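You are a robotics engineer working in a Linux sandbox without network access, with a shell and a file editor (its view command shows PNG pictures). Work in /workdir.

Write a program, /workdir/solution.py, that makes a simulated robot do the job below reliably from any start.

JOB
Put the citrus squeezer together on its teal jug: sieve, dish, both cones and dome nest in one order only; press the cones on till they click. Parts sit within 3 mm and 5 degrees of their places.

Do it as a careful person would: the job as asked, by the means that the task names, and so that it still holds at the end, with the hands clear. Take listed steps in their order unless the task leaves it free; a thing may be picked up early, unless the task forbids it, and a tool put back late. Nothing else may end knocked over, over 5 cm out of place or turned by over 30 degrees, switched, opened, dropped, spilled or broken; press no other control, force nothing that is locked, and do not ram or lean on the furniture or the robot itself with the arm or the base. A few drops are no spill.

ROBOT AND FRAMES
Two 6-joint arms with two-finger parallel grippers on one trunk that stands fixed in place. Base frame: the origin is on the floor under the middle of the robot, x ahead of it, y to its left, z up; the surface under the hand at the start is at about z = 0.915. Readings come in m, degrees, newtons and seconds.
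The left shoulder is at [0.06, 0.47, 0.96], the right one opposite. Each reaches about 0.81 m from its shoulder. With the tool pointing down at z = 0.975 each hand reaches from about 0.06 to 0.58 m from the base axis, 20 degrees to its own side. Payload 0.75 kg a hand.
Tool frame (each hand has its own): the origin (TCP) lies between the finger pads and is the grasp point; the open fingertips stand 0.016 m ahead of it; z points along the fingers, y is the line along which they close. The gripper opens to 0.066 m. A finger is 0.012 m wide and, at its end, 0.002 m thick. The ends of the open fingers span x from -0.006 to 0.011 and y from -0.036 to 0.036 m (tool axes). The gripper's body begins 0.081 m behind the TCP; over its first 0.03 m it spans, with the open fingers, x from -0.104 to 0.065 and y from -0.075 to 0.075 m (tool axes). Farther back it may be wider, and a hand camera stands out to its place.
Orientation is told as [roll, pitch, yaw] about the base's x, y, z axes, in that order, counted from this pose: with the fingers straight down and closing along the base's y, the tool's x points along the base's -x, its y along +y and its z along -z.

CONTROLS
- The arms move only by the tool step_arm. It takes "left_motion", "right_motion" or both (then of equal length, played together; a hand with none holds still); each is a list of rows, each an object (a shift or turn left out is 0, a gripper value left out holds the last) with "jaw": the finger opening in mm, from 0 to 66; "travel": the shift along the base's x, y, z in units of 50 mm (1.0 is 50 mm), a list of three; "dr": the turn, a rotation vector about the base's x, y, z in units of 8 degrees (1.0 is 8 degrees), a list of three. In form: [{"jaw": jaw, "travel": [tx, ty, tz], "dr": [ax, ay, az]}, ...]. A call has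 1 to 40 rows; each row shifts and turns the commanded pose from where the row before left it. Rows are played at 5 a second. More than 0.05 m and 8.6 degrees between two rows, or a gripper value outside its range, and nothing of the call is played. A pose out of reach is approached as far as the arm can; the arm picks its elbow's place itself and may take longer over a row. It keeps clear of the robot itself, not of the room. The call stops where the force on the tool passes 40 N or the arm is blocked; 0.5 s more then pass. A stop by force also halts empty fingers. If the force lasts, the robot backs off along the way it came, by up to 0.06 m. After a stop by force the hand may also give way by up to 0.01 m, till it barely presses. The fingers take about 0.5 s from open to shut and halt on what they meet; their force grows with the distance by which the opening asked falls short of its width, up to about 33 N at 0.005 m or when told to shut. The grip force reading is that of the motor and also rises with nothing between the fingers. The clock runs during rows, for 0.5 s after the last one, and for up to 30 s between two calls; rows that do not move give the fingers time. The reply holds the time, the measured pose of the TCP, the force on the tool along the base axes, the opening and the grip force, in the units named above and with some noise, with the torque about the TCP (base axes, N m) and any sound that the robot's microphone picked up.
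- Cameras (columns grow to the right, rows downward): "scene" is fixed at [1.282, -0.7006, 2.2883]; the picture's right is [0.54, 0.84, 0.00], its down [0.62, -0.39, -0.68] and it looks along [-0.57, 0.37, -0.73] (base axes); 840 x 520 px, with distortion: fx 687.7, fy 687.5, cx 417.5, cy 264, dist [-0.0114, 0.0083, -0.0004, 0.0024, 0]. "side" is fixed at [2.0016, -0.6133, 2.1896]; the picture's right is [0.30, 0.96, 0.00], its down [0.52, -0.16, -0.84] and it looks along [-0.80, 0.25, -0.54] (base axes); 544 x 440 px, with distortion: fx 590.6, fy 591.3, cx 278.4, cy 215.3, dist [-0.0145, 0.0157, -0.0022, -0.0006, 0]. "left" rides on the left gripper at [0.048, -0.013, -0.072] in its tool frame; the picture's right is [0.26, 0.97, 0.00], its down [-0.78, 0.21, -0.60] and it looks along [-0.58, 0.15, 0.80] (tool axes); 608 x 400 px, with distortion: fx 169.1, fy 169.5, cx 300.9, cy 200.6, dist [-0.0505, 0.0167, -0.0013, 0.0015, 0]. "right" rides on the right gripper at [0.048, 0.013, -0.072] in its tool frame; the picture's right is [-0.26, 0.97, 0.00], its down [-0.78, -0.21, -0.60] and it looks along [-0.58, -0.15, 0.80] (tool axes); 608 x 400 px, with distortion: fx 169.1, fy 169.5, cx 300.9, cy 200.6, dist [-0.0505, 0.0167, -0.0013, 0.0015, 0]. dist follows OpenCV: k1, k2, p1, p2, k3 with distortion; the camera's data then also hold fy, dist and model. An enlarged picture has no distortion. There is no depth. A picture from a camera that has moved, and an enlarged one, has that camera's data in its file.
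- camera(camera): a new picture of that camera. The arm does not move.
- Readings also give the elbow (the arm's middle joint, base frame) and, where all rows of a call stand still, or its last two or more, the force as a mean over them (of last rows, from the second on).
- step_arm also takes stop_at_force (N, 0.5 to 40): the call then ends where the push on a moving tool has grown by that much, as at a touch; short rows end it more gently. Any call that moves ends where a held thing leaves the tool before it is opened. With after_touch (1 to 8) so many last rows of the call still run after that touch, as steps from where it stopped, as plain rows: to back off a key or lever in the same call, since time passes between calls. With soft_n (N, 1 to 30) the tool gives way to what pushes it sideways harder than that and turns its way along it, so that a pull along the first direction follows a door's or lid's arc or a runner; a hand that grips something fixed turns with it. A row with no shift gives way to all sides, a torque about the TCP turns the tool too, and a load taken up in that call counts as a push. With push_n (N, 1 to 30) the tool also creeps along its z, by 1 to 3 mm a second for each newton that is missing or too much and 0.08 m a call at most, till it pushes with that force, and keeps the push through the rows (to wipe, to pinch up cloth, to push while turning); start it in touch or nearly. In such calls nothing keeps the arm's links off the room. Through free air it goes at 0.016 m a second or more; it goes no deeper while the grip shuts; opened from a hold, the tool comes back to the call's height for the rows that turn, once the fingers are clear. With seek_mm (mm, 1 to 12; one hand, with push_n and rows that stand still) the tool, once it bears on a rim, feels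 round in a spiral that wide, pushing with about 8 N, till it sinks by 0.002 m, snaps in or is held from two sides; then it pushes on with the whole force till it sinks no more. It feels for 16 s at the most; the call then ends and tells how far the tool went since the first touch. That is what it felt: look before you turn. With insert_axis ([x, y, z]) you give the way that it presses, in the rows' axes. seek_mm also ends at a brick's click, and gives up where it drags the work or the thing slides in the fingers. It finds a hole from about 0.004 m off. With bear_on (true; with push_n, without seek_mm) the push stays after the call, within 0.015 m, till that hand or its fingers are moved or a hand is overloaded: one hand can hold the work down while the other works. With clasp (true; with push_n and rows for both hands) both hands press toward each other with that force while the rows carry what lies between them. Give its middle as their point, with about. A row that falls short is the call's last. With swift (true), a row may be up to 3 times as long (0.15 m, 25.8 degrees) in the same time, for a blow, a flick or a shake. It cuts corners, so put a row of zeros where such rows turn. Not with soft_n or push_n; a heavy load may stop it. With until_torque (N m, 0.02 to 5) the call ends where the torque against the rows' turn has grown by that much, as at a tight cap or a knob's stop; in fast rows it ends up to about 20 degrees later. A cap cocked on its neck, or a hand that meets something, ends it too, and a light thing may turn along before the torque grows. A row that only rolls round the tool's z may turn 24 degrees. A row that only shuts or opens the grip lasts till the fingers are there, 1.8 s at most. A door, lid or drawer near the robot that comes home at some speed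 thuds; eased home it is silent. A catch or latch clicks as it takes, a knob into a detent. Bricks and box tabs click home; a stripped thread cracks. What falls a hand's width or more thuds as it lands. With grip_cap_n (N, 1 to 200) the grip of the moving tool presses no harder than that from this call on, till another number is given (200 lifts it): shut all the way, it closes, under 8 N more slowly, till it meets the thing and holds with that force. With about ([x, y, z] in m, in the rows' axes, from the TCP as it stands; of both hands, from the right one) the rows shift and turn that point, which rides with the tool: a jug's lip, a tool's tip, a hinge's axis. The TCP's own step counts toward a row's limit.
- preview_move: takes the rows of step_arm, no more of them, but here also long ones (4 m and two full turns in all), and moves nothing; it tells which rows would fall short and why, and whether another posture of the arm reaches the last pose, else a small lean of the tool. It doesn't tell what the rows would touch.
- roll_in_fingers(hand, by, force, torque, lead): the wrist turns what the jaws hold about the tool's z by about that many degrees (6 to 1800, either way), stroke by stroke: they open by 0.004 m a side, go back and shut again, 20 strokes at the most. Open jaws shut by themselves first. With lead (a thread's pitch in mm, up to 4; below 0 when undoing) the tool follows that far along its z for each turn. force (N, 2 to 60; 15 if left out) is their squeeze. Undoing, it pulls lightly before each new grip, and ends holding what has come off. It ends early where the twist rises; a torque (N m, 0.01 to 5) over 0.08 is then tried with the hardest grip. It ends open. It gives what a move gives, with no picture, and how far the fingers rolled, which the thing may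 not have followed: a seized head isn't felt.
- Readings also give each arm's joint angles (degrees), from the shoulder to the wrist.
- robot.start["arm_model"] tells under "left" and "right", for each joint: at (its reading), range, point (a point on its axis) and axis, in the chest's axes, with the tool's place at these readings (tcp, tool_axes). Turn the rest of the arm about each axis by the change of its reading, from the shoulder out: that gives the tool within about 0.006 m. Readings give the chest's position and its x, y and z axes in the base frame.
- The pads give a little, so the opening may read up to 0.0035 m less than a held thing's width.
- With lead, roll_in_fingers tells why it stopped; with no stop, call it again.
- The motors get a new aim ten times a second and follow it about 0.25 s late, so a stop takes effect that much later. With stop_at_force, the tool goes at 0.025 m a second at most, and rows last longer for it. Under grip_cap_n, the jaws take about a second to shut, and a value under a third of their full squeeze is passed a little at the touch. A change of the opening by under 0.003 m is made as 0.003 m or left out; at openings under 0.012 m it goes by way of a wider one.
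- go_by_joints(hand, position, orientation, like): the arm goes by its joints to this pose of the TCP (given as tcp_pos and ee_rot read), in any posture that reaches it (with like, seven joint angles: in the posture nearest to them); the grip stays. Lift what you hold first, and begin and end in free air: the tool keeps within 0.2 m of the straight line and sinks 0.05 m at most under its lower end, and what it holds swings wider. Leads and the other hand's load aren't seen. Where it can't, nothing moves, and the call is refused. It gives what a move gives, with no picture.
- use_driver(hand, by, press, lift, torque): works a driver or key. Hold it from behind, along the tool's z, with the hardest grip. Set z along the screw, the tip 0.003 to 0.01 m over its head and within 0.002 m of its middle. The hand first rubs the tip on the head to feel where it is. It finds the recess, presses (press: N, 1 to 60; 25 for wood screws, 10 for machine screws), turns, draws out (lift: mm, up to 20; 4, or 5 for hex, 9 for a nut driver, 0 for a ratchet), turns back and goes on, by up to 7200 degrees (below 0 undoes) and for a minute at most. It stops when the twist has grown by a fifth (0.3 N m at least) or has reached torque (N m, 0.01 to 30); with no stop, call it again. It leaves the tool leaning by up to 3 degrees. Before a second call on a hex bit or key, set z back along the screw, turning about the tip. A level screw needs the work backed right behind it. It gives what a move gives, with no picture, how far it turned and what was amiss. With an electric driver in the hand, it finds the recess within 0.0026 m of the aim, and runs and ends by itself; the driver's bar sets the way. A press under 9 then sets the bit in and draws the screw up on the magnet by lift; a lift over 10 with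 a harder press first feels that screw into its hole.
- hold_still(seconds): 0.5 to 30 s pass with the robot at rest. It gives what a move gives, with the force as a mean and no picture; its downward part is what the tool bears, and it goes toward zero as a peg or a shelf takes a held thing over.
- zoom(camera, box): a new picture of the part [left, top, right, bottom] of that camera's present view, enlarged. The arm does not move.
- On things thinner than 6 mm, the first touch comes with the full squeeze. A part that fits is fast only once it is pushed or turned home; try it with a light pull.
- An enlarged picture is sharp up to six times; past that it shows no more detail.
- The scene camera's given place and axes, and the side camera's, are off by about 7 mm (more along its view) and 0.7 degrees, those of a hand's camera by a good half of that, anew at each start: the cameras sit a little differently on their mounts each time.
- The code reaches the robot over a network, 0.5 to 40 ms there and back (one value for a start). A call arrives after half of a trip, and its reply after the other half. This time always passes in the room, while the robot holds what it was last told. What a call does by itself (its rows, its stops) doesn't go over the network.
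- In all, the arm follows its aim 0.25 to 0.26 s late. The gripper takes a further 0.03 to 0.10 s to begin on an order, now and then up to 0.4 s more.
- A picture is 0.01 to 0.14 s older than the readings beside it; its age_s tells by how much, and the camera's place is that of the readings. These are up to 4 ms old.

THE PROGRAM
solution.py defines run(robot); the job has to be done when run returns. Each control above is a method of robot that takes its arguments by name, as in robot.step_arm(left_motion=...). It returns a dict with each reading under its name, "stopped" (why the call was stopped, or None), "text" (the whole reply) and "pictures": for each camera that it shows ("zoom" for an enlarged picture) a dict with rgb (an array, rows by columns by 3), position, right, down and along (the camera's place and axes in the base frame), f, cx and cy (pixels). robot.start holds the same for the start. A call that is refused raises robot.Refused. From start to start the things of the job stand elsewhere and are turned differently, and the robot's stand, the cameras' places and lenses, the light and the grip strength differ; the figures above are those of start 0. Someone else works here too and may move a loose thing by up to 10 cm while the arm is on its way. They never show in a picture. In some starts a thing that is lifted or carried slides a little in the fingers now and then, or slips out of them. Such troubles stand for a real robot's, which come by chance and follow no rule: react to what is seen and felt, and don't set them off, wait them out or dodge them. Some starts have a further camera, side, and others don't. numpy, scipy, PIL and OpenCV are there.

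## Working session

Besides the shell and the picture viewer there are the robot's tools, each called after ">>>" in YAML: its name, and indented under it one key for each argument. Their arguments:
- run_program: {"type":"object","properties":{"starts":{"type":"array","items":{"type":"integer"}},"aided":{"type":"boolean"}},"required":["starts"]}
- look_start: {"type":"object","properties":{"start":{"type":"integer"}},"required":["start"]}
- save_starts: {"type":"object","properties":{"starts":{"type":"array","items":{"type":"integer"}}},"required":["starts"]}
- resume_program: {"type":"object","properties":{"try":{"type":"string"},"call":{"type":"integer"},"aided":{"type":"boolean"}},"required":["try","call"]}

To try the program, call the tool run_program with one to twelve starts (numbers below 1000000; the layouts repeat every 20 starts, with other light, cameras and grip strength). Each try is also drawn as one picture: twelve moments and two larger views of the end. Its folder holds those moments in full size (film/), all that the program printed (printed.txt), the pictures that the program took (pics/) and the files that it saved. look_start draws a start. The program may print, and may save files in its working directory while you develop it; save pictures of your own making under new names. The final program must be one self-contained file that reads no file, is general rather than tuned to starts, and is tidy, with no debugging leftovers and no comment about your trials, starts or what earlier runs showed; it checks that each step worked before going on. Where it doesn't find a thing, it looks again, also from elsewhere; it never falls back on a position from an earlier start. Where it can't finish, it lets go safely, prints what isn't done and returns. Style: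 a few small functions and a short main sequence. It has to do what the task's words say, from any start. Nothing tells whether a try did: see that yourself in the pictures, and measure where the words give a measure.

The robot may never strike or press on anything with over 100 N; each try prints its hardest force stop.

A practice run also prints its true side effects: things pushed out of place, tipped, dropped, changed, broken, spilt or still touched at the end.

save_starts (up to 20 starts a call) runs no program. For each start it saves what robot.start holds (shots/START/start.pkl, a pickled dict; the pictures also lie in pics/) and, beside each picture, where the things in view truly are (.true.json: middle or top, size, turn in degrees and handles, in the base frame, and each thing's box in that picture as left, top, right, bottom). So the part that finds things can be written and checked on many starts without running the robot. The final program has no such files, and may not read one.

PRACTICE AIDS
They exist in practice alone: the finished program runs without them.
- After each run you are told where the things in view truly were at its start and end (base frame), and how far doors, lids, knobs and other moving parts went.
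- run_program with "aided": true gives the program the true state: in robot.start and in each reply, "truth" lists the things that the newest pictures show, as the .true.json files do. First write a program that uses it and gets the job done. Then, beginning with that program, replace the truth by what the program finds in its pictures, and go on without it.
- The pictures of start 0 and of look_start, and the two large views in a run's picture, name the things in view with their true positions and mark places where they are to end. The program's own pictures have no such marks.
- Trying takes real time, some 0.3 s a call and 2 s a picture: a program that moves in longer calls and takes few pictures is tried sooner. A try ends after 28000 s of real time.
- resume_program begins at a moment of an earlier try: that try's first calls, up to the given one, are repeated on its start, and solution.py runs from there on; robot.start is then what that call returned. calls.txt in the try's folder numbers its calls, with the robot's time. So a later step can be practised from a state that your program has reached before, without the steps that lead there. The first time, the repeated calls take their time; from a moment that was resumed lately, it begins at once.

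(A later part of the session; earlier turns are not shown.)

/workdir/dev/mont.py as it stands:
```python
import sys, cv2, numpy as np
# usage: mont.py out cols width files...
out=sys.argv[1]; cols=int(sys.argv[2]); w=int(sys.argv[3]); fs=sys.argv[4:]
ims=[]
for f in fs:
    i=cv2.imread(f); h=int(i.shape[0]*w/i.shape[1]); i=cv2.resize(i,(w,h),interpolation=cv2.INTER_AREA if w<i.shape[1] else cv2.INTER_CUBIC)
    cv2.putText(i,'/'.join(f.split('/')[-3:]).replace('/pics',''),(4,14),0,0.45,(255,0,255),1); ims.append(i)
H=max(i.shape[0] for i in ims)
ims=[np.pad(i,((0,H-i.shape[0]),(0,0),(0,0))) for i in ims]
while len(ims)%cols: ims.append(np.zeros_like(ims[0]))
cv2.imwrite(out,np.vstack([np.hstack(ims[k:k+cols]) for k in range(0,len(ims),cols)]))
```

```bash
cd /workdir; ls runs/004_start8; cat > dev/kin.py <<'E'
import numpy as np, pickle
from scipy.spatial.transform import Rotation as Rot
R0=np.diag([-1.,1,-1])
def pose(r,h):
    return np.array(r[h+'_tcp_pos']), Rot.from_euler('xyz',r[h+'_ee_rot'],degrees=True).as_matrix()@R0
class Kin:
    def __init__(s,start,h):
        m=start['arm_model'][h]; k=[0,1,3,4,5,6]
        s.at=np.array(m['at'])[k]; s.pt=np.array(m['point'])[k]+start['chest position']; s.ax=np.array(m['axis'])[k]
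        s.ax/=np.linalg.norm(s.ax,axis=1)[:,None]
        s.tcp=np.array(m['tcp'])+start['chest position']; s.R=np.array(m['tool_axes']).T
    def fk(s,q):
        R=np.eye(3); t=np.zeros(3); A=[];P=[]
        for j in range(6):
            A.append(R@s.ax[j]); P.append(R@s.pt[j]+t)
            Q=Rot.from_rotvec(s.ax[j]*np.radians(q[j]-s.at[j])).as_matrix()
            t=t+R@(s.pt[j]-Q@s.pt[j]); R=R@Q
        p=R@s.tcp+t; A=np.array(A); P=np.array(P)
        J=np.vstack([np.cross(A,p-P).T,A.T])
        return p,R@s.R,J
    def ik(s,p,R,q):
        q=np.array(q,float)
        for i in range(20):
            a,B,J=s.fk(q)
            e=np.r_[p-a,Rot.from_matrix(R@B.T).as_rotvec()]
            q+=np.degrees(np.linalg.solve(J,e))
            if abs(e).max()<1e-6: break
        return q
def joints(r,h): return np.array(r[h+'_joint angles'])[[0,1,3,4,5,6]]
E
cat > dev/an1.py <<'E'
import sys; sys.path.insert(0,'dev')
from kin import *
np.set_printoptions(precision=2,suppress=True,linewidth=200,formatter={'float':lambda x:'%6.2f'%x})
log=pickle.load(open(sys.argv[1]+'/log.pkl','rb')); s=log[0][2]
for h in ('right',):
    K=Kin(s,h); p,R=pose(s,h); qp=joints(s,h)
    for n,k,r in log:
        if n=='step_arm' and h+'_motion' in k:
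            for row in k[h+'_motion']:
                p=p+np.array(row.get('travel',[0,0,0]))*.05; R=Rot.from_rotvec(np.array(row.get('dr',[0,0,0]))*8,degrees=True).as_matrix()@R
            q=joints(r,h); qc=K.ik(p,R,q); qm=K.ik(*pose(r,h),q)
            J=K.fk(q)[2]; tau=J.T@np.r_[r[h+'_contact_force'],r[h+'_moment']]
            print('q',q[1:3],'dq',np.clip(q-qp,-9,9),'err',q-qc,'tau',tau[:5], '%.2f'%abs(qm-q).max()); qp=q
E
python3 dev/an1.py runs/004_start8;python3 dev/an1.py runs/004_start10
```

```text
calls.txt
film
film.png
log.pkl
pics
printed.txt
solution.py
q [-18.70  91.40] dq [ -9.00  -9.00   9.00   0.70  -1.50  -9.00] err [ -0.57   1.19  -1.56   0.69   0.82  -0.33] tau [  0.05   0.03  -2.24   0.01  -1.72] 0.06
q [ -3.20  85.00] dq [ -1.30   9.00  -6.40   0.10  -9.00  -1.30] err [ -0.47  -0.05  -1.08   0.79   1.59  -0.23] tau [  0.32   0.54   3.09   0.14   2.14] 0.07
q [ -3.20  84.90] dq [ -0.10   0.00  -0.10   0.30   0.00  -0.10] err [ -0.57  -0.05  -1.18   1.09   1.59  -0.33] tau [  0.18   0.21   2.43   0.00   1.78] 0.06
q [ -3.10  84.90] dq [  0.00   0.10   0.00   0.00   0.00   0.00] err [ -0.57   0.05  -1.18   1.09   1.59  -0.33] tau [ -0.17   0.61   2.85  -0.06   1.85] 0.11
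q [ -3.10  84.80] dq [  0.00   0.00  -0.10   0.00  -0.10   0.00] err [ -0.57   0.05  -1.28   1.09   1.49  -0.33] tau [  0.02   0.24   1.42  -0.01   1.09] 0.08
q [ 22.80  39.10] dq [  9.00   9.00  -9.00  -0.40   9.00   9.00] err [ -0.25  -0.11  -0.90   0.68   0.67   0.28] tau [ -0.24   1.60   3.75  -0.14   2.97] 0.04
q [ 43.70  23.60] dq [  0.10   9.00  -9.00   0.20  -9.00  -9.00] err [ -0.27  -1.16   2.23   0.90  -0.30   0.14] tau [  0.19   1.51   3.17   0.05   3.71] 0.07
q [ 40.70  38.80] dq [  0.00  -3.00   9.00   0.00  -9.00  -0.20] err [ -0.27   1.35   1.32   0.90  -0.20  -0.06] tau [ -0.20  -1.85  -5.09  -0.06  -4.70] 0.11
q [ 38.60  50.30] dq [  0.00  -2.10   9.00   0.00  -9.00  -0.10] err [ -0.27   1.34   1.36   0.90  -0.23  -0.16] tau [ -0.21  -1.50  -5.16  -0.04  -4.21] 0.11
q [ 28.00  69.40] dq [  0.00  -9.00   9.00   0.50  -9.00  -0.80] err [ -0.27   1.63   0.37   1.40   0.26  -0.97] tau [ -0.07  -0.53  -4.16   0.10  -2.85] 0.05
q [ 27.80  58.90] dq [ -0.10  -0.20  -9.00  -0.10   9.00   0.10] err [ -0.37   1.37   1.26   1.30  -0.26  -0.87] tau [ -0.28   2.81   1.88  -0.05   0.27] 0.06
q [ 19.60  65.20] dq [ -9.00  -8.20   6.30  -0.20   9.00   0.90] err [ -0.37   1.81  -0.82   1.10   0.58   0.04] tau [  0.48  -0.10  -3.43   0.32  -3.16] 0.11
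q [ 18.80  77.00] dq [ -0.10  -0.80   9.00   0.00  -9.00  -0.20] err [ -0.47   1.19   0.19   1.10   0.69  -0.17] tau [ -0.07  -0.30  -3.48   0.08  -2.33] 0.12
q [ 18.80  82.70] dq [  0.00   0.00   5.70   0.00  -7.00  -0.20] err [ -0.47   0.07  -0.15   1.10   0.84  -0.37] tau [  0.21  -1.31  -2.40   0.19  -0.90] 0.09
q [  2.50 109.70] dq [ -0.30  -9.00   9.00   1.10  -9.00  -1.90] err [ -0.77   0.93  -0.28   2.21   1.31  -2.28] tau [  0.35   0.25  -3.08   0.05  -1.65] 0.11
q [ -1.20  97.90] dq [ -0.10  -3.70  -9.00  -0.20   9.00   0.40] err [ -0.87   0.97   0.19   2.01   0.80  -1.87] tau [ -0.19   2.78   2.18  -0.08   0.18] 0.09
q [ 34.10  39.60] dq [  9.00   9.00  -9.00  -0.90   9.00   2.00] err [ -0.66   0.05   0.02   1.10   0.29   0.14] tau [  0.17   2.45   4.70  -0.04   3.66] 0.05
q [ 34.10  44.00] dq [  0.10   0.00   4.40   0.00  -3.20  -0.30] err [ -0.56   1.25  -0.24   1.10   0.55  -0.16] tau [ -0.33  -1.95  -3.61  -0.10  -2.51] 0.07
q [ 32.70  55.30] dq [  0.00  -1.40   9.00   0.00  -9.00  -0.10] err [ -0.56   1.62   0.31   1.10   0.43  -0.26] tau [  0.11  -0.77  -4.38   0.07  -3.56] 0.04
q [ 11.30  90.40] dq [  0.00  -9.00   9.00   0.60  -9.00  -1.00] err [ -0.56   1.37  -0.26   1.70   1.15  -1.27] tau [ -0.25  -0.09  -3.62  -0.05  -2.19] 0.10
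q [ 10.30  84.50] dq [  0.00  -1.00  -5.90   0.00   7.00   0.10] err [ -0.56   1.33   0.81   1.70   0.23  -1.17] tau [  0.58   3.27   2.06   0.19   0.07] 0.14
q [  6.90  82.70] dq [ -5.80  -3.40  -1.80  -0.60   9.00   0.70] err [ -0.41   1.03  -0.01   1.10   0.44  -0.47] tau [  0.22   1.60   0.58   0.16  -0.78] 0.10
q [  6.90  89.60] dq [ -0.10   0.00   6.90   0.00  -7.00  -0.30] err [ -0.51   0.69  -0.51   1.10   1.18  -0.77] tau [ -0.16  -0.17  -2.72   0.05  -1.56] 0.05
q [  6.90  96.00] dq [  0.00   0.00   6.40   0.00  -7.50   0.00] err [ -0.51  -0.63  -0.13   1.10   1.02  -0.77] tau [ -0.27  -0.84  -0.38  -0.10   0.37] 0.05
q [ -9.10 119.60] dq [ -0.40  -9.00   9.00   1.30  -9.00  -1.90] err [ -0.91   0.54  -0.26   2.41   1.28  -2.68] tau [  0.34  -0.13  -3.10   0.15  -1.53] 0.03
q [-12.20 109.60] dq [  0.10  -3.10  -9.00  -0.40   9.00   0.60] err [ -0.81   0.57   0.58   2.01   0.51  -2.08] tau [ -0.24   2.45   1.89  -0.10  -0.03] 0.05
q [-19.90  91.90] dq [ -9.00  -7.70  -9.00  -0.70   9.00   6.20] err [ -0.97  -0.01  -1.06   1.29   0.82  -0.63] tau [  0.11   0.25   2.67   0.07   1.02] 0.06
q [-18.50  92.30] dq [ -9.00  -9.00   9.00   0.40   1.70  -9.00] err [ -0.19   1.37  -0.68   0.40  -0.25   0.06] tau [ -0.00  -0.04  -2.78  -0.08  -1.71] 0.13
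q [ -2.90  86.10] dq [ -1.50   9.00  -6.20   0.10  -9.00  -1.60] err [ -0.32   0.23   0.01   0.50   0.22  -0.17] tau [  0.12   0.93   3.67   0.02   2.29] 0.10
q [ -2.90  85.90] dq [  0.00   0.00  -0.20   0.00  -0.10   0.00] err [ -0.32   0.23  -0.19   0.50   0.12  -0.17] tau [  0.18   0.38   2.52   0.02   1.79] 0.08
q [ -2.70  85.90] dq [ -0.20   0.20   0.00   0.20   0.00   0.00] err [ -0.52   0.43  -0.19   0.70   0.12  -0.17] tau [  0.40   0.85   3.22   0.15   1.57] 0.10
q [ -2.70  85.80] dq [  0.00   0.00  -0.10   0.00   0.00  -0.20] err [ -0.52   0.43  -0.29   0.70   0.12  -0.37] tau [  0.16   0.27   1.17  -0.01   0.90] 0.08
q [ 22.80  40.30] dq [  9.00   9.00  -9.00  -0.30   9.00   9.00] err [ -0.31  -0.03   0.12   0.39  -0.04  -0.07] tau [ -0.28   1.79   4.05  -0.05   3.12] 0.18
q [ 18.20  67.80] dq [  2.40  -4.60   9.00   0.30  -9.00  -9.00] err [ -0.41   1.46   0.16   0.70   0.13   0.18] tau [ -0.32  -0.73  -4.17  -0.21  -2.83] 0.08
q [ 17.70  73.90] dq [  0.00  -0.50   6.10   0.00  -5.60  -0.20] err [ -0.41   1.26   0.26   0.70   0.22  -0.02] tau [  0.12  -0.71  -4.01   0.02  -2.60] 0.04
q [ 17.80  80.60] dq [  0.00   0.10   6.70   0.10  -7.40  -0.30] err [ -0.41   0.82   0.10   0.80   0.22  -0.32] tau [  0.05  -1.22  -3.58  -0.02  -1.87] 0.08
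q [  0.10 107.60] dq [  0.10  -9.00   9.00   0.40  -9.00  -0.90] err [ -0.30   0.96  -0.13   1.17   1.12  -1.19] tau [  0.09  -0.37  -3.79   0.09  -2.02] 0.17
q [ -1.90  99.50] dq [ -0.20  -2.00  -8.10   0.00   9.00  -0.10] err [ -0.50   1.12   0.75   1.18   0.17  -1.30] tau [  0.17   2.42   1.83   0.04   0.08] 0.06
q [ 28.60  49.20] dq [ -9.00   9.00  -9.00  -0.50   9.00   1.10] err [ -0.27  -0.66   1.34   0.70  -0.43  -0.22] tau [ -0.26   1.91   4.60  -0.09   3.36] 0.06
q [ 28.90  61.70] dq [  0.00   0.30   9.00   0.00  -9.00   0.10] err [ -0.27   1.46   0.22   0.70   0.26  -0.12] tau [ -0.24  -1.36  -4.55  -0.11  -3.14] 0.18
q [ 28.90  68.90] dq [  0.00   0.00   7.20   0.00  -7.30   0.00] err [ -0.27   1.04   0.47   0.70   0.34  -0.12] tau [ -0.00  -0.63  -3.75   0.01  -2.61] 0.06
q [ 10.60  99.90] dq [ -0.20  -9.00   9.00   1.10  -9.00  -1.70] err [ -0.46   1.19   0.15   1.77   0.71  -1.79] tau [  0.39   0.71  -2.07   0.08  -1.29] 0.10
q [  7.30  88.40] dq [  0.50  -3.30  -9.00  -0.80   9.00   1.30] err [  0.04   1.06   1.01   0.98  -0.03  -0.50] tau [ -0.14   2.96   2.41  -0.02   0.40] 0.06
q [ 46.20  17.90] dq [  9.00   9.00  -9.00  -0.20   9.00   0.60] err [ -0.32   6.16 -12.02   0.80   6.06   0.08] tau [ -0.10   0.96   1.98  -0.13   2.49] 0.68
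q [ 40.70  40.00] dq [  0.10  -5.50   9.00   0.00  -9.00   0.00] err [ -0.22   1.26   1.84   0.80  -1.11   0.08] tau [  0.28  -2.08  -5.28   0.10  -4.68] 0.19
q [ 38.90  50.70] dq [  0.00  -1.80   9.00   0.00  -8.80   0.00] err [ -0.22   1.35   1.44   0.80  -0.70   0.08] tau [ -0.21  -1.80  -5.53  -0.06  -4.44] 0.21
q [ 19.00  85.70] dq [  0.10  -9.00   9.00   0.30  -9.00  -1.00] err [ -0.11   1.42   0.53   1.08   0.10  -0.91] tau [ -0.06   0.29  -3.29  -0.06  -2.20] 0.19
q [ 16.90  75.90] dq [  0.00  -2.10  -9.00  -0.20   9.00   0.30] err [ -0.11   0.89   2.07   0.88  -0.81  -0.61] tau [ -0.01   3.04   2.50   0.03   0.56] 0.10
q [ 40.50  34.60] dq [  2.90   9.00  -9.00  -0.20   9.00   0.40] err [ -0.04  -0.64   1.25   0.69  -0.05  -0.22] tau [ -1.03   3.06   5.31  -0.25   4.53] 0.12
q [ 40.60  42.80] dq [  0.00   0.10   8.20   0.00  -6.10   0.00] err [ -0.04   1.66   0.56   0.69   0.53  -0.22] tau [  0.19  -1.84  -5.42   0.14  -4.70] 0.18
q [ 39.70  52.20] dq [  0.00  -0.90   9.00   0.00  -8.70  -0.30] err [ -0.04   1.79   0.47   0.69   0.30  -0.52] tau [  0.56  -0.91  -4.65   0.06  -3.74] 0.06
q [ 39.60  51.10] dq [  0.00  -0.10  -1.10   0.20   1.50   0.00] err [ -0.04   1.62   1.40   0.89  -0.16  -0.52] tau [ -0.03   3.14   2.19  -0.09   0.56] 0.06
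q [ 40.40  34.90] dq [ -0.10   0.80  -9.00   0.00   9.00   0.00] err [ -0.14  -0.74   1.55   0.89  -0.35  -0.52] tau [  0.36   2.82   5.31   0.07   4.65] 0.39
q [-19.00  91.80] dq [ -9.00  -9.00   9.00   0.00   9.00   5.50] err [ -0.09   0.87  -1.18   0.90   0.65   0.26] tau [  0.10   0.52  -0.62   0.17  -1.11] 0.15
```

```bash
cd /workdir; python3 dev/mont.py dev/a.png 4 480 $(ls runs/004_start12/pics/*.png | grep -v /000_)
```

```text
(no output)
```

View /workdir/dev/a.png

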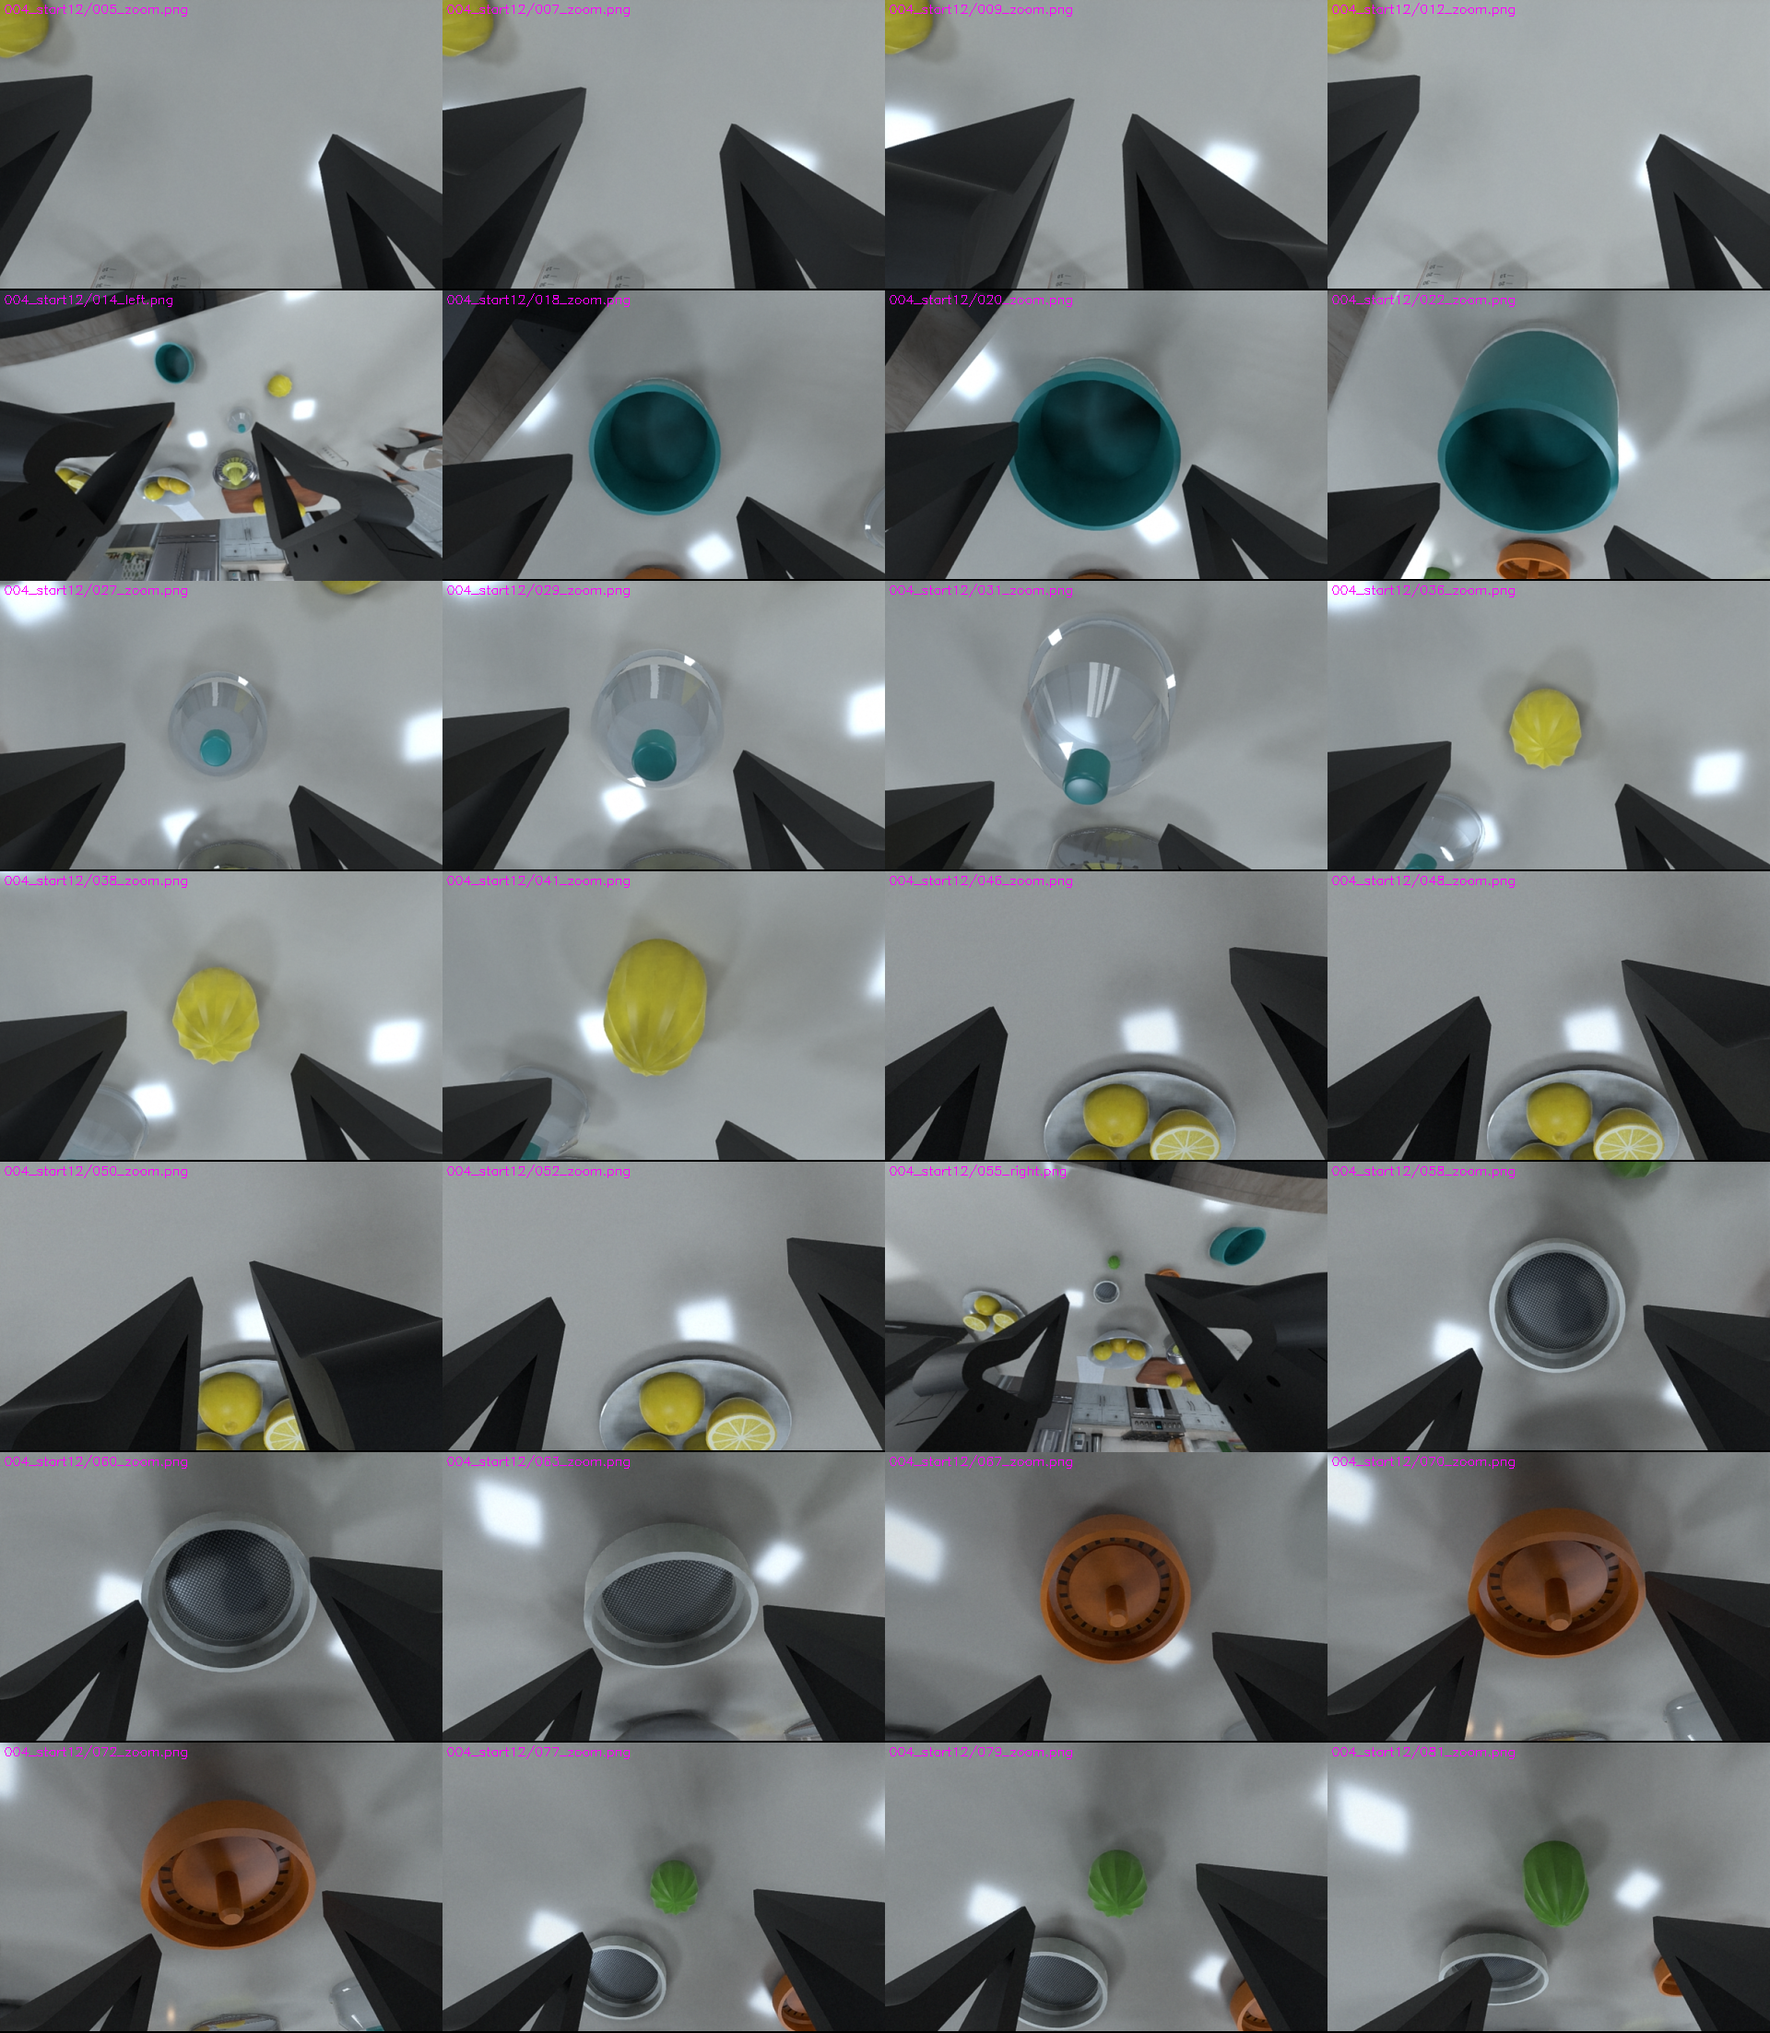

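```bash
cd /workdir; python3 - <<'E'
import cv2, numpy as np
def crop(f,x0,y0,x1,y1,s):
    i=cv2.imread(f)[y0:y1,x0:x1]; i=cv2.resize(i,None,fx=s,fy=s,interpolation=cv2.INTER_CUBIC)
    return np.clip((i.astype(float)-30)*1.5,0,255).astype(np.uint8)
a=crop('runs/002_start12/pics/002_zoom.png',250,180,570,420,2.7)
b=crop('runs/002_start12/pics/004_zoom.png',250,190,570,460,2.7)
c=crop('runs/002_start8/pics/004_zoom.png',235,110,555,450,2.7)
d=crop('runs/002_start8/pics/003_zoom.png',240,120,560,380,2.7)
L=np.vstack([a,c]);R=np.vstack([b,d]); H=max(len(L),len(R))
cv2.imwrite('dev/a.png',np.hstack([np.pad(x,((0,H-len(x)),(0,0),(0,0))) for x in(L,R)]))
E
```

```text
(no output)
```

View /workdir/dev/a.png

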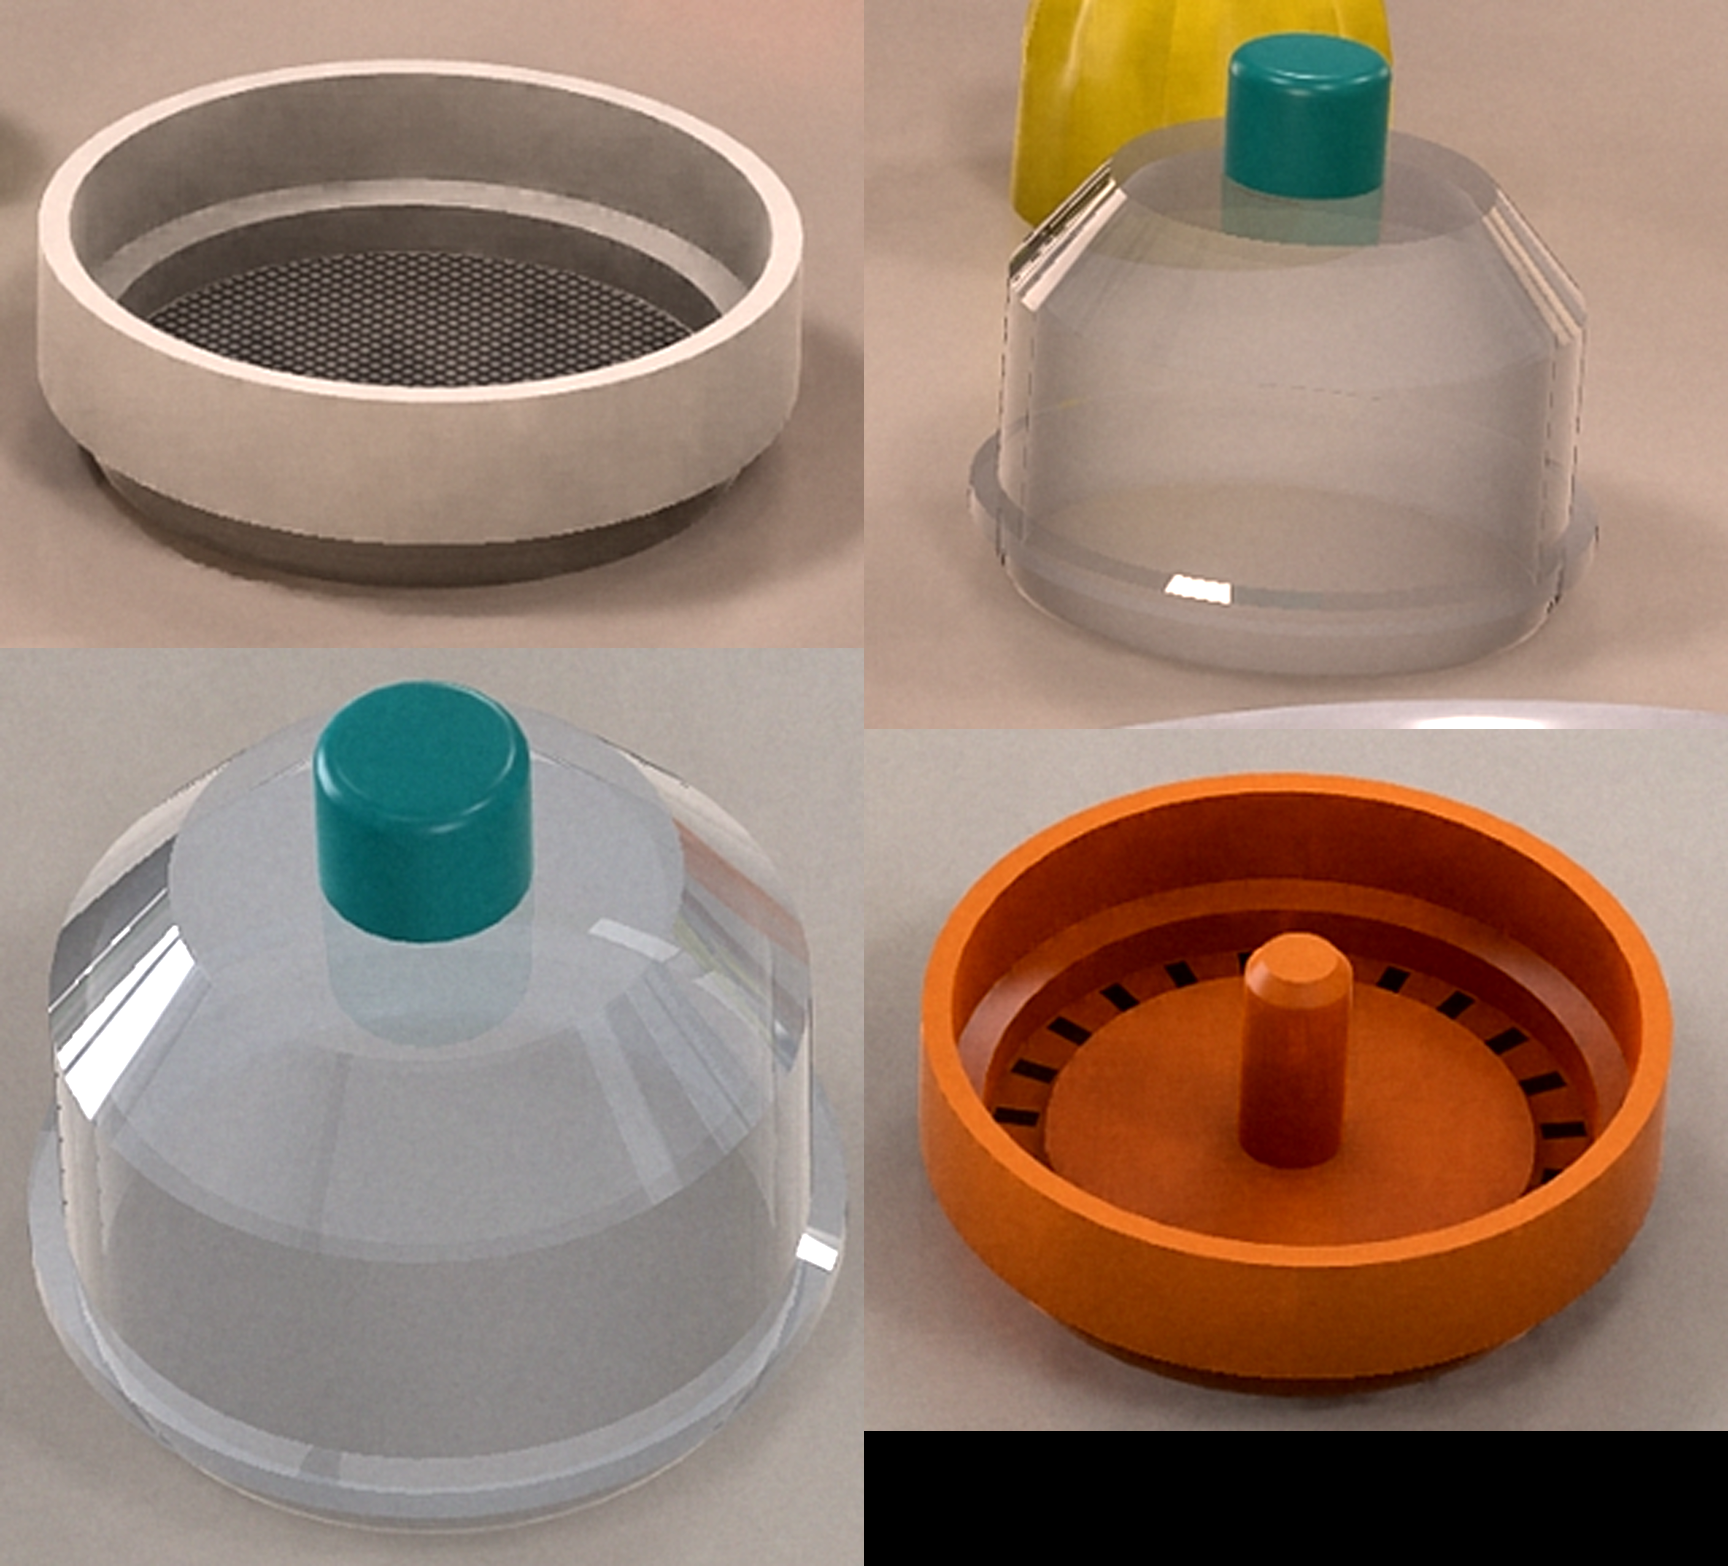

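```bash
cd /workdir; cat > dev/vis0.py <<'E'
import numpy as np, cv2
from scipy.ndimage import gaussian_filter1d, map_coordinates
from scipy.spatial.transform import Rotation as Rot
UP=np.array([0,0,1.])
def unit(v): return v/np.linalg.norm(v,axis=-1,keepdims=True)
def frame(n):
    a=unit(np.cross([0,1,0] if abs(n[1])<0.9 else [1,0,0],n)); return np.array([a,np.cross(n,a),n])

class Shape:
    def __init__(s,profile,rings,walls):
        s.profile=np.array(profile,float)/1000; s.rings=rings; s.walls=walls
        s.solid=np.zeros((160,400),np.uint8)
        cv2.fillPoly(s.solid,[np.round(np.array(profile)[:,::-1]*4*16+[8,0]).astype(np.int32)*1+[16*4,0]],1,shift=4)
        s.solid=cv2.erode(s.solid,np.ones((3,3)))
    def hides(s,pose,P,eye):
        c,n=pose
        Q=P[:,None]+unit(eye-P)[:,None]*np.arange(0.001,0.09,0.001)[:,None]-c
        h=Q@n; r=np.sqrt(np.maximum((Q*Q).sum(-1)-h*h,0))
        return s.solid[np.minimum(r*4000+.5,159).astype(int),np.clip(h*4000+5,0,399).astype(int)].any(1)
    def edges(s,pose,eye):
        c,n=pose; F=frame(n); e=F@(eye-c); P=[];M=[];K=[]
        for k in s.rings:
            r,h=s.profile[k]; a=np.linspace(0,2*np.pi,int(24+r*1500),endpoint=False)
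            p=np.c_[r*np.cos(a),r*np.sin(a),0*a+h]
            P.append(p); M.append(np.cross(np.c_[-np.sin(a),np.cos(a),0*a],p-e)); K.append(0*a+k)
        for k in s.walls:
            A,B=s.profile[k],s.profile[k+1]; nr,nh=unit((B-A)[::-1]*[1,-1])
            m=max(2,int(np.linalg.norm(B-A)/0.0015)); t=(np.arange(m)+.5)/m
            r,h=(A+t[:,None]*(B-A)).T
            cs=(nr*r+nh*(h-e[2]))/(nr*np.hypot(*e[:2]))
            for sg in (1,-1):
                a=(np.arctan2(e[1],e[0])+sg*np.arccos(np.clip(cs,-1,1))); ok=abs(cs)<1
                P.append(np.c_[r*np.cos(a),r*np.sin(a),h][ok]); M.append(np.c_[nr*np.cos(a),nr*np.sin(a),0*a+nh][ok]); K.append((k+t)[ok])
        return np.vstack(P)@F+c,np.vstack(M)@F,np.concatenate(K)

class View:
    def __init__(s,pic):
        s.eye=np.array(pic['position'],float); s.axes=np.array([pic['right'],pic['down'],pic['along']])
        s.f=pic['f']; s.c=np.array([pic['cx'],pic['cy']]); s.rgb=pic['rgb']
        L=np.log(cv2.GaussianBlur(s.rgb.astype(np.float32),(0,0),0.9)+20)
        m=L.mean(2,keepdims=True); s.img=np.dstack([m,1.2*(L-m)]).astype(np.float32)
    def project(s,P):
        d=(P-s.eye)@s.axes.T; return d[...,:2]/d[...,2:]*s.f+s.c
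    def sample(s,img,uv):
        uv=uv.astype(np.float32); return cv2.remap(img,uv[...,0],uv[...,1],cv2.INTER_LINEAR,borderMode=cv2.BORDER_REPLICATE)

def measure(view,shape,pose,reach,others=(),opaque=True):
    P,M,K=shape.edges(pose,view.eye)
    ok=np.ones(len(P),bool)
    if opaque: ok&=~shape.hides(pose,P,view.eye)
    for sh,ps in others: ok&=~sh.hides(ps,P,view.eye)
    uv=view.project(P); H,W=view.rgb.shape[:2]
    ok&=(uv>3).all(1)&(uv<[W-4,H-4]).all(1)
    P,M,K,uv=P[ok],M[ok],K[ok],uv[ok]
    N=unit(M@view.axes[:2].T)
    d=(P-view.eye)@view.axes.T
    G=np.c_[N,-(N*d[:,:2]).sum(1)/d[:,2]]@view.axes*(view.f/d[:,2:])
    s=np.arange(-reach,reach+1); T=N[:,::-1]*[1,-1]
    line=sum(view.sample(view.img,uv[:,None]+s[:,None]*N[:,None]+t*T[:,None]) for t in(-3,-1.5,0,1.5,3))/5
    g=np.linalg.norm(np.gradient(line,axis=1),axis=2)
    return P,G,K,uv,N,g

def peaks(g,g0=0.008):
    a,b,c=g[:,:-2],g[:,1:-1],g[:,2:]
    pk=(b>a)&(b>=c)
    w=np.where(pk,b*b/(b*b+g0*g0),0)
    x=np.arange(1,g.shape[1]-1)-(g.shape[1]-1)/2+np.where(pk,0.5*(a-c)/np.minimum(a-2*b+c,-1e-9),0)
    return x,w

def jac(P,G,pose,mid):
    c,n=pose; F=frame(n); o=c+n*mid
    return np.c_[G,np.cross(P-o,G)@F[:2].T]
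def moved(pose,x,mid):
    c,n=pose; o=c+n*mid+x[:3]; n=Rot.from_rotvec(x[3:]@frame(n)[:2]).apply(n); return o-n*mid,n

def fit(view,shape,pose,spread=0.005,tilt=0.06,others=(),opaque=True,seed=0):
    rng=np.random.default_rng(seed); mid=shape.profile[:,1].max()*0.6
    scale=view.f/((pose[0]-view.eye)@view.axes[2])
    for sp,tl in((spread,tilt),(spread/2,tilt/2)):
        reach=int(scale*(sp*2.5+tl*0.05))+6
        P,G,K,uv,N,g=measure(view,shape,pose,reach,others,opaque)
        J=jac(P,G,pose,mid); x,w=peaks(g)
        mean=np.zeros(5); C=np.diag(np.array([sp]*3+[tl]*2)**2); rows=np.arange(len(J))
        for blur in np.geomspace(max(scale*sp/4,1.5),1.2,7):
            tab=cv2.dilate(w.astype(np.float32),np.ones((1,int(blur)*2+1)))
            tab=gaussian_filter1d(tab,blur*.6,axis=1)
            X=rng.multivariate_normal(mean,C,1500)
            idx=np.clip(X@J.T+reach-.5,0,w.shape[1]-1).astype(int)
            sc=tab[rows,idx].mean(1)
            E=X[np.argsort(sc)[-40:]]; mean=E.mean(0); C=np.cov(E.T)*1.5+C*0.03
        pose=moved(pose,mean,mid)
    for sig in(2.5,2,1.5,1.2,1.0):
        P,G,K,uv,N,g=measure(view,shape,pose,8,others,opaque)
        J=jac(P,G,pose,mid); x,w=peaks(g)
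        w=w*np.exp(-.5*(x/sig)**2); k=w.argmax(1); rows=np.arange(len(k)); x,w=x[rows,k],w[rows,k]
        A=J.T@(J*w[:,None])+np.diag([1/spread**2]*3+[1/tilt**2]*2)
        pose=moved(pose,np.linalg.solve(A,J.T@(w*x)),mid)
    return pose,dict(score=w.mean(),P=P,G=G,K=K,uv=uv,N=N,x=x,w=w,J=J,cov=np.linalg.inv(A))

def draw(view,info,img=None):
    img=view.rgb[...,::-1].copy() if img is None else img
    for (u,v),w in zip(info['uv'],info['w']):
        cv2.circle(img,(int(u*16),int(v*16)),20,(0,255,0) if w>.5 else (0,255,255) if w>.2 else (0,0,255),-1,cv2.LINE_AA,4)
    return img
def ogive(R,h0,H,n=6,p=0.6):
    t=np.linspace(0,1,n+1)[1:]
    return [(R*max(1-x*x,0)**p,h0+(H-h0)*x) for x in t]
PROF=dict(
 jug=([(0,0),(35,0),(35,4),(35,46),(32,46),(32,4),(0,4)],[1,2,3,4],[2]),
 sieve=([(0,0),(30.5,0),(30.5,7),(35,7),(35,21),(32,21),(32,9),(28,9),(28,3),(0,3)],[1,3,4,5,6,7,8],[1,3]),
 dish=([(0,0),(30.5,0),(30.5,7),(35,7),(35,21),(32,21),(32,9),(28,9),(28,3),(23,3),(23,4),(5,4),(5,26),(3.5,28),(0,28)],[1,3,4,5,6,7,8,10,11,13],[1,3,11]),
 lime=([(0,0),(15,0),(15,14)]+ogive(15,14,34),[1],[1,2,3,4,5,6]),
 lemon=([(0,0),(23,0),(23,20)]+ogive(23,20,50),[1],[1,2,3,4,5,6]),
 dome=([(0,0),(31,0),(31,5),(35,5),(35,8),(32,8),(32,36),(21.5,48),(9,48),(9,61.5),(7.5,63),(0,63)],[1,3,4,5,6,7,8,9],[5,6,8]),
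)
E
cat > dev/data.py <<'E'
import pickle, glob, numpy as np, json, cv2
N={'teal squeezer jug':'jug','white pulp sieve':'sieve','orange pip dish':'dish','clear dome':'dome','green lime cone':'lime','yellow lemon cone':'lemon'}
HT=dict(jug=.046,sieve=.021,dish=.028,dome=.063,lime=.034,lemon=.05)
def handviews(pat='runs/004_start*'):
    out=[]
    for d in sorted(glob.glob(pat)):
        log=pickle.load(open(d+'/log.pkl','rb'))
        for i,(n,k,r) in enumerate(log):
            if n=='note' and k['kind']=='part':
                z=log[i+1][2]; st=log[i-1][2]
                tr={N[t['name']]:np.array(t['centre']) for t in z['truth'] if t['name'] in N}
                c=tr.get(k['name'])
                if c is None or np.linalg.norm(c-k['centre'])>0.02: continue
                out.append(dict(run=d,name=k['name'],hand=k['hand'],pic=z['pictures']['zoom'],reply=st,foot=np.array([c[0],c[1],0.915])))
    return out
def loadpic(f):
    p=json.load(open(f[:-4]+'.json')); p['rgb']=cv2.imread(f)[...,::-1].copy(); return p
def sceneviews():
    out=[]
    for s in (8,12):
        tr={N[t['name']]:np.array(t['centre']) for t in json.load(open(f'shots/{s}/pics/000_scene.true.json'))['things'] if t['name'] in N}
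        for i,n in enumerate(['jug','sieve','dish','dome','lime','lemon']):
            c=tr[n]; out.append(dict(run=str(s),name=n,pic=loadpic(f'runs/002_start{s}/pics/00{i+1}_zoom.png'),foot=np.array([c[0],c[1],0.915])))
    return out
def sheet(ims,f,cols=4,w=480):
    ims=[cv2.resize(i,(w,int(w*i.shape[0]/i.shape[1])),interpolation=cv2.INTER_AREA) for i in ims]; H=max(len(i) for i in ims)
    ims=[np.pad(i,((0,H-len(i)),(0,0),(0,0))) for i in ims]
    while len(ims)%cols: ims.append(0*ims[0])
    cv2.imwrite(f,np.vstack([np.hstack(ims[k:k+cols]) for k in range(0,len(ims),cols)]))
E
cat > dev/t1.py <<'E'
import sys,time; sys.path.insert(0,'dev')
from vis0 import *; from data import *
np.set_printoptions(precision=1,suppress=True,linewidth=200)
ims=[]
for v in handviews():
    if v['name'] not in sys.argv[1:]: continue
    V=View(v['pic']); S=Shape(*PROF[v['name']]); t=time.time()
    best=max((fit(V,S,(v['foot']+d,UP),0.006,0.05,seed=i) for i,d in enumerate([[0,0,0],[.006,0,.006],[0,0.006,.006],[0,-.006,.006]])),key=lambda r:r[1]['score'])
    (c,n),info=best
    print(v['run'][-7:],v['hand'],v['name'],(c-v['foot'])*1000,np.degrees(n[:2]),'%.2f'%info['score'],len(info['w']),np.sqrt(np.diag(info['cov']))*[1e3,1e3,1e3,57,57],'%.2f'%(time.time()-t),V.rgb.shape,V.f)
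    ims.append(draw(V,info)[:,100:-100])
sheet(ims,'dev/a.png',6,320)
E
python3 dev/t1.py jug sieve dish
```

```text
start10 left dish [-13.7   6.1   9.6] [-1.1  6. ] 0.60 489 [0.  0.  0.1 0.2 0.2] 0.95 (397, 608, 3) 360.2
start10 right jug [ 0.4  1.6 -0.9] [-3.3  0.8] 0.87 236 [0.  0.  0.1 0.2 0.2] 0.43 (397, 608, 3) 360.0
start10 right jug [-1.2  2.4 -0.5] [-3.   0.9] 0.78 240 [0.  0.  0.1 0.1 0.1] 0.43 (397, 608, 3) 360.0
start10 right jug [-3.3  4.2  0.9] [-2.6  0.8] 0.81 260 [0.  0.  0.1 0.1 0.1] 0.44 (397, 608, 3) 360.5
start10 right sieve [-1.6  1.4  0.3] [-3.5  1.2] 0.77 357 [0.  0.  0.1 0.2 0.2] 0.72 (397, 608, 3) 360.0
start10 right sieve [  5.9   7.7 -10. ] [14.6  1.1] 0.49 322 [0.1 0.1 0.2 0.1 0.1] 0.74 (397, 608, 3) 360.0
start10 right sieve [ 8.8 11.8 -4.9] [5.2 5.4] 0.51 323 [0.1 0.1 0.1 0.1 0.1] 0.70 (397, 608, 3) 359.8
start12 left jug [ 1.2 -7.6 -0.6] [-1.9  1.1] 0.89 240 [0.  0.  0.1 0.2 0.2] 0.42 (397, 608, 3) 360.2
start12 left jug [ 0.  -6.8 -0.3] [-1.9  0.7] 0.77 244 [0.  0.  0.1 0.1 0.1] 0.40 (397, 608, 3) 359.8
start12 left jug [-1.9 -7.5  2.3] [-1.1  1.2] 0.85 262 [0.  0.  0.1 0.1 0.1] 0.47 (397, 608, 3) 360.2
start12 right sieve [ 0.6  2.8 -0.4] [-0.9 -1.5] 0.77 350 [0.  0.  0.1 0.2 0.2] 0.71 (397, 608, 3) 359.8
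start12 right sieve [ 20.7   8.7 -42.9] [-4.3  5.2] 0.58 346 [0.1 0.1 0.2 0.2 0.2] 0.76 (397, 608, 3) 360.2
start12 right sieve [2.6 1.6 1.4] [-0.6 -1.1] 0.69 327 [0.1 0.  0.1 0.1 0.1] 0.71 (397, 608, 3) 359.8
start12 right dish [0.6 3.4 0.1] [-0.8 -1.8] 0.64 474 [0.  0.  0.1 0.1 0.1] 0.78 (397, 608, 3) 360.2
start12 right dish [ 0.3  2.3 -0.1] [ 0.3 -1.5] 0.61 435 [0.  0.  0.1 0.1 0.1] 0.74 (397, 608, 3) 359.8
start12 right dish [1.  2.2 0.6] [ 0.1 -1.2] 0.65 430 [0.  0.  0.1 0.1 0.1] 0.68 (397, 608, 3) 359.8
_start5 left dish [-1.2  5.1 -4.2] [-1.1 -0.1] 0.66 484 [0.  0.  0.1 0.2 0.2] 0.63 (397, 608, 3) 360.2
_start5 left dish [-0.9  4.7 -4.2] [-0.8 -0.7] 0.56 481 [0.  0.  0.1 0.1 0.1] 0.75 (397, 608, 3) 360.0
_start5 left dish [-0.7  3.1 -6.2] [-0.3 -1. ] 0.61 446 [0.  0.  0.1 0.1 0.1] 0.97 (397, 608, 3) 360.3
_start5 right jug [-10.5   7.2  -4. ] [ 0.1 -1.9] 0.88 228 [0.  0.1 0.1 0.2 0.2] 0.51 (397, 608, 3) 360.0
_start5 right jug [-11.3   5.6  -3.3] [ 1.5 -1.7] 0.66 240 [0.  0.  0.1 0.2 0.1] 0.49 (397, 608, 3) 360.2
_start5 right jug [-6.5  4.2 -4.3] [-0.7 -0.5] 0.80 258 [0.  0.  0.1 0.1 0.1] 0.46 (397, 608, 3) 361.0
_start5 right sieve [-8.4  5.4 -2.2] [-0.5 -2. ] 0.73 354 [0.  0.  0.1 0.2 0.2] 0.62 (397, 608, 3) 360.0
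_start5 right sieve [  9.   11.1 -48.7] [-3.8  2.3] 0.56 349 [0.1 0.1 0.2 0.3 0.3] 0.67 (397, 608, 3) 359.8
_start5 right sieve [-6.1  2.6 -3.4] [-1.  -0.6] 0.63 325 [0.1 0.  0.1 0.1 0.1] 0.70 (397, 608, 3) 359.8
_start8 left dish [ 3.2  4.7 -7. ] [ 0.4 -3.4] 0.65 479 [0.  0.  0.1 0.2 0.2] 0.91 (397, 608, 3) 360.0
_start8 left dish [ 3.9  2.4 -7.8] [ 0.5 -3.7] 0.58 478 [0.  0.  0.1 0.1 0.1] 0.95 (397, 608, 3) 360.0
_start8 left dish [ 3.8 -0.8 -9.6] [ 1.4 -3.6] 0.62 432 [0.1 0.  0.1 0.1 0.1] 0.93 (397, 608, 3) 360.2
_start8 right sieve [-1.5  1.   1.1] [ 1.  -1.4] 0.73 352 [0.  0.  0.1 0.2 0.2] 0.72 (397, 608, 3) 360.0
_start8 right sieve [ 8.7  0.4 -9.5] [ 6.5 -8.7] 0.54 338 [0.1 0.  0.2 0.2 0.2] 0.74 (397, 608, 3) 360.0
_start8 right sieve [ 9.1  6.3 -5.5] [1.4 3. ] 0.51 329 [0.1 0.1 0.1 0.1 0.1] 0.70 (397, 608, 3) 360.2
```

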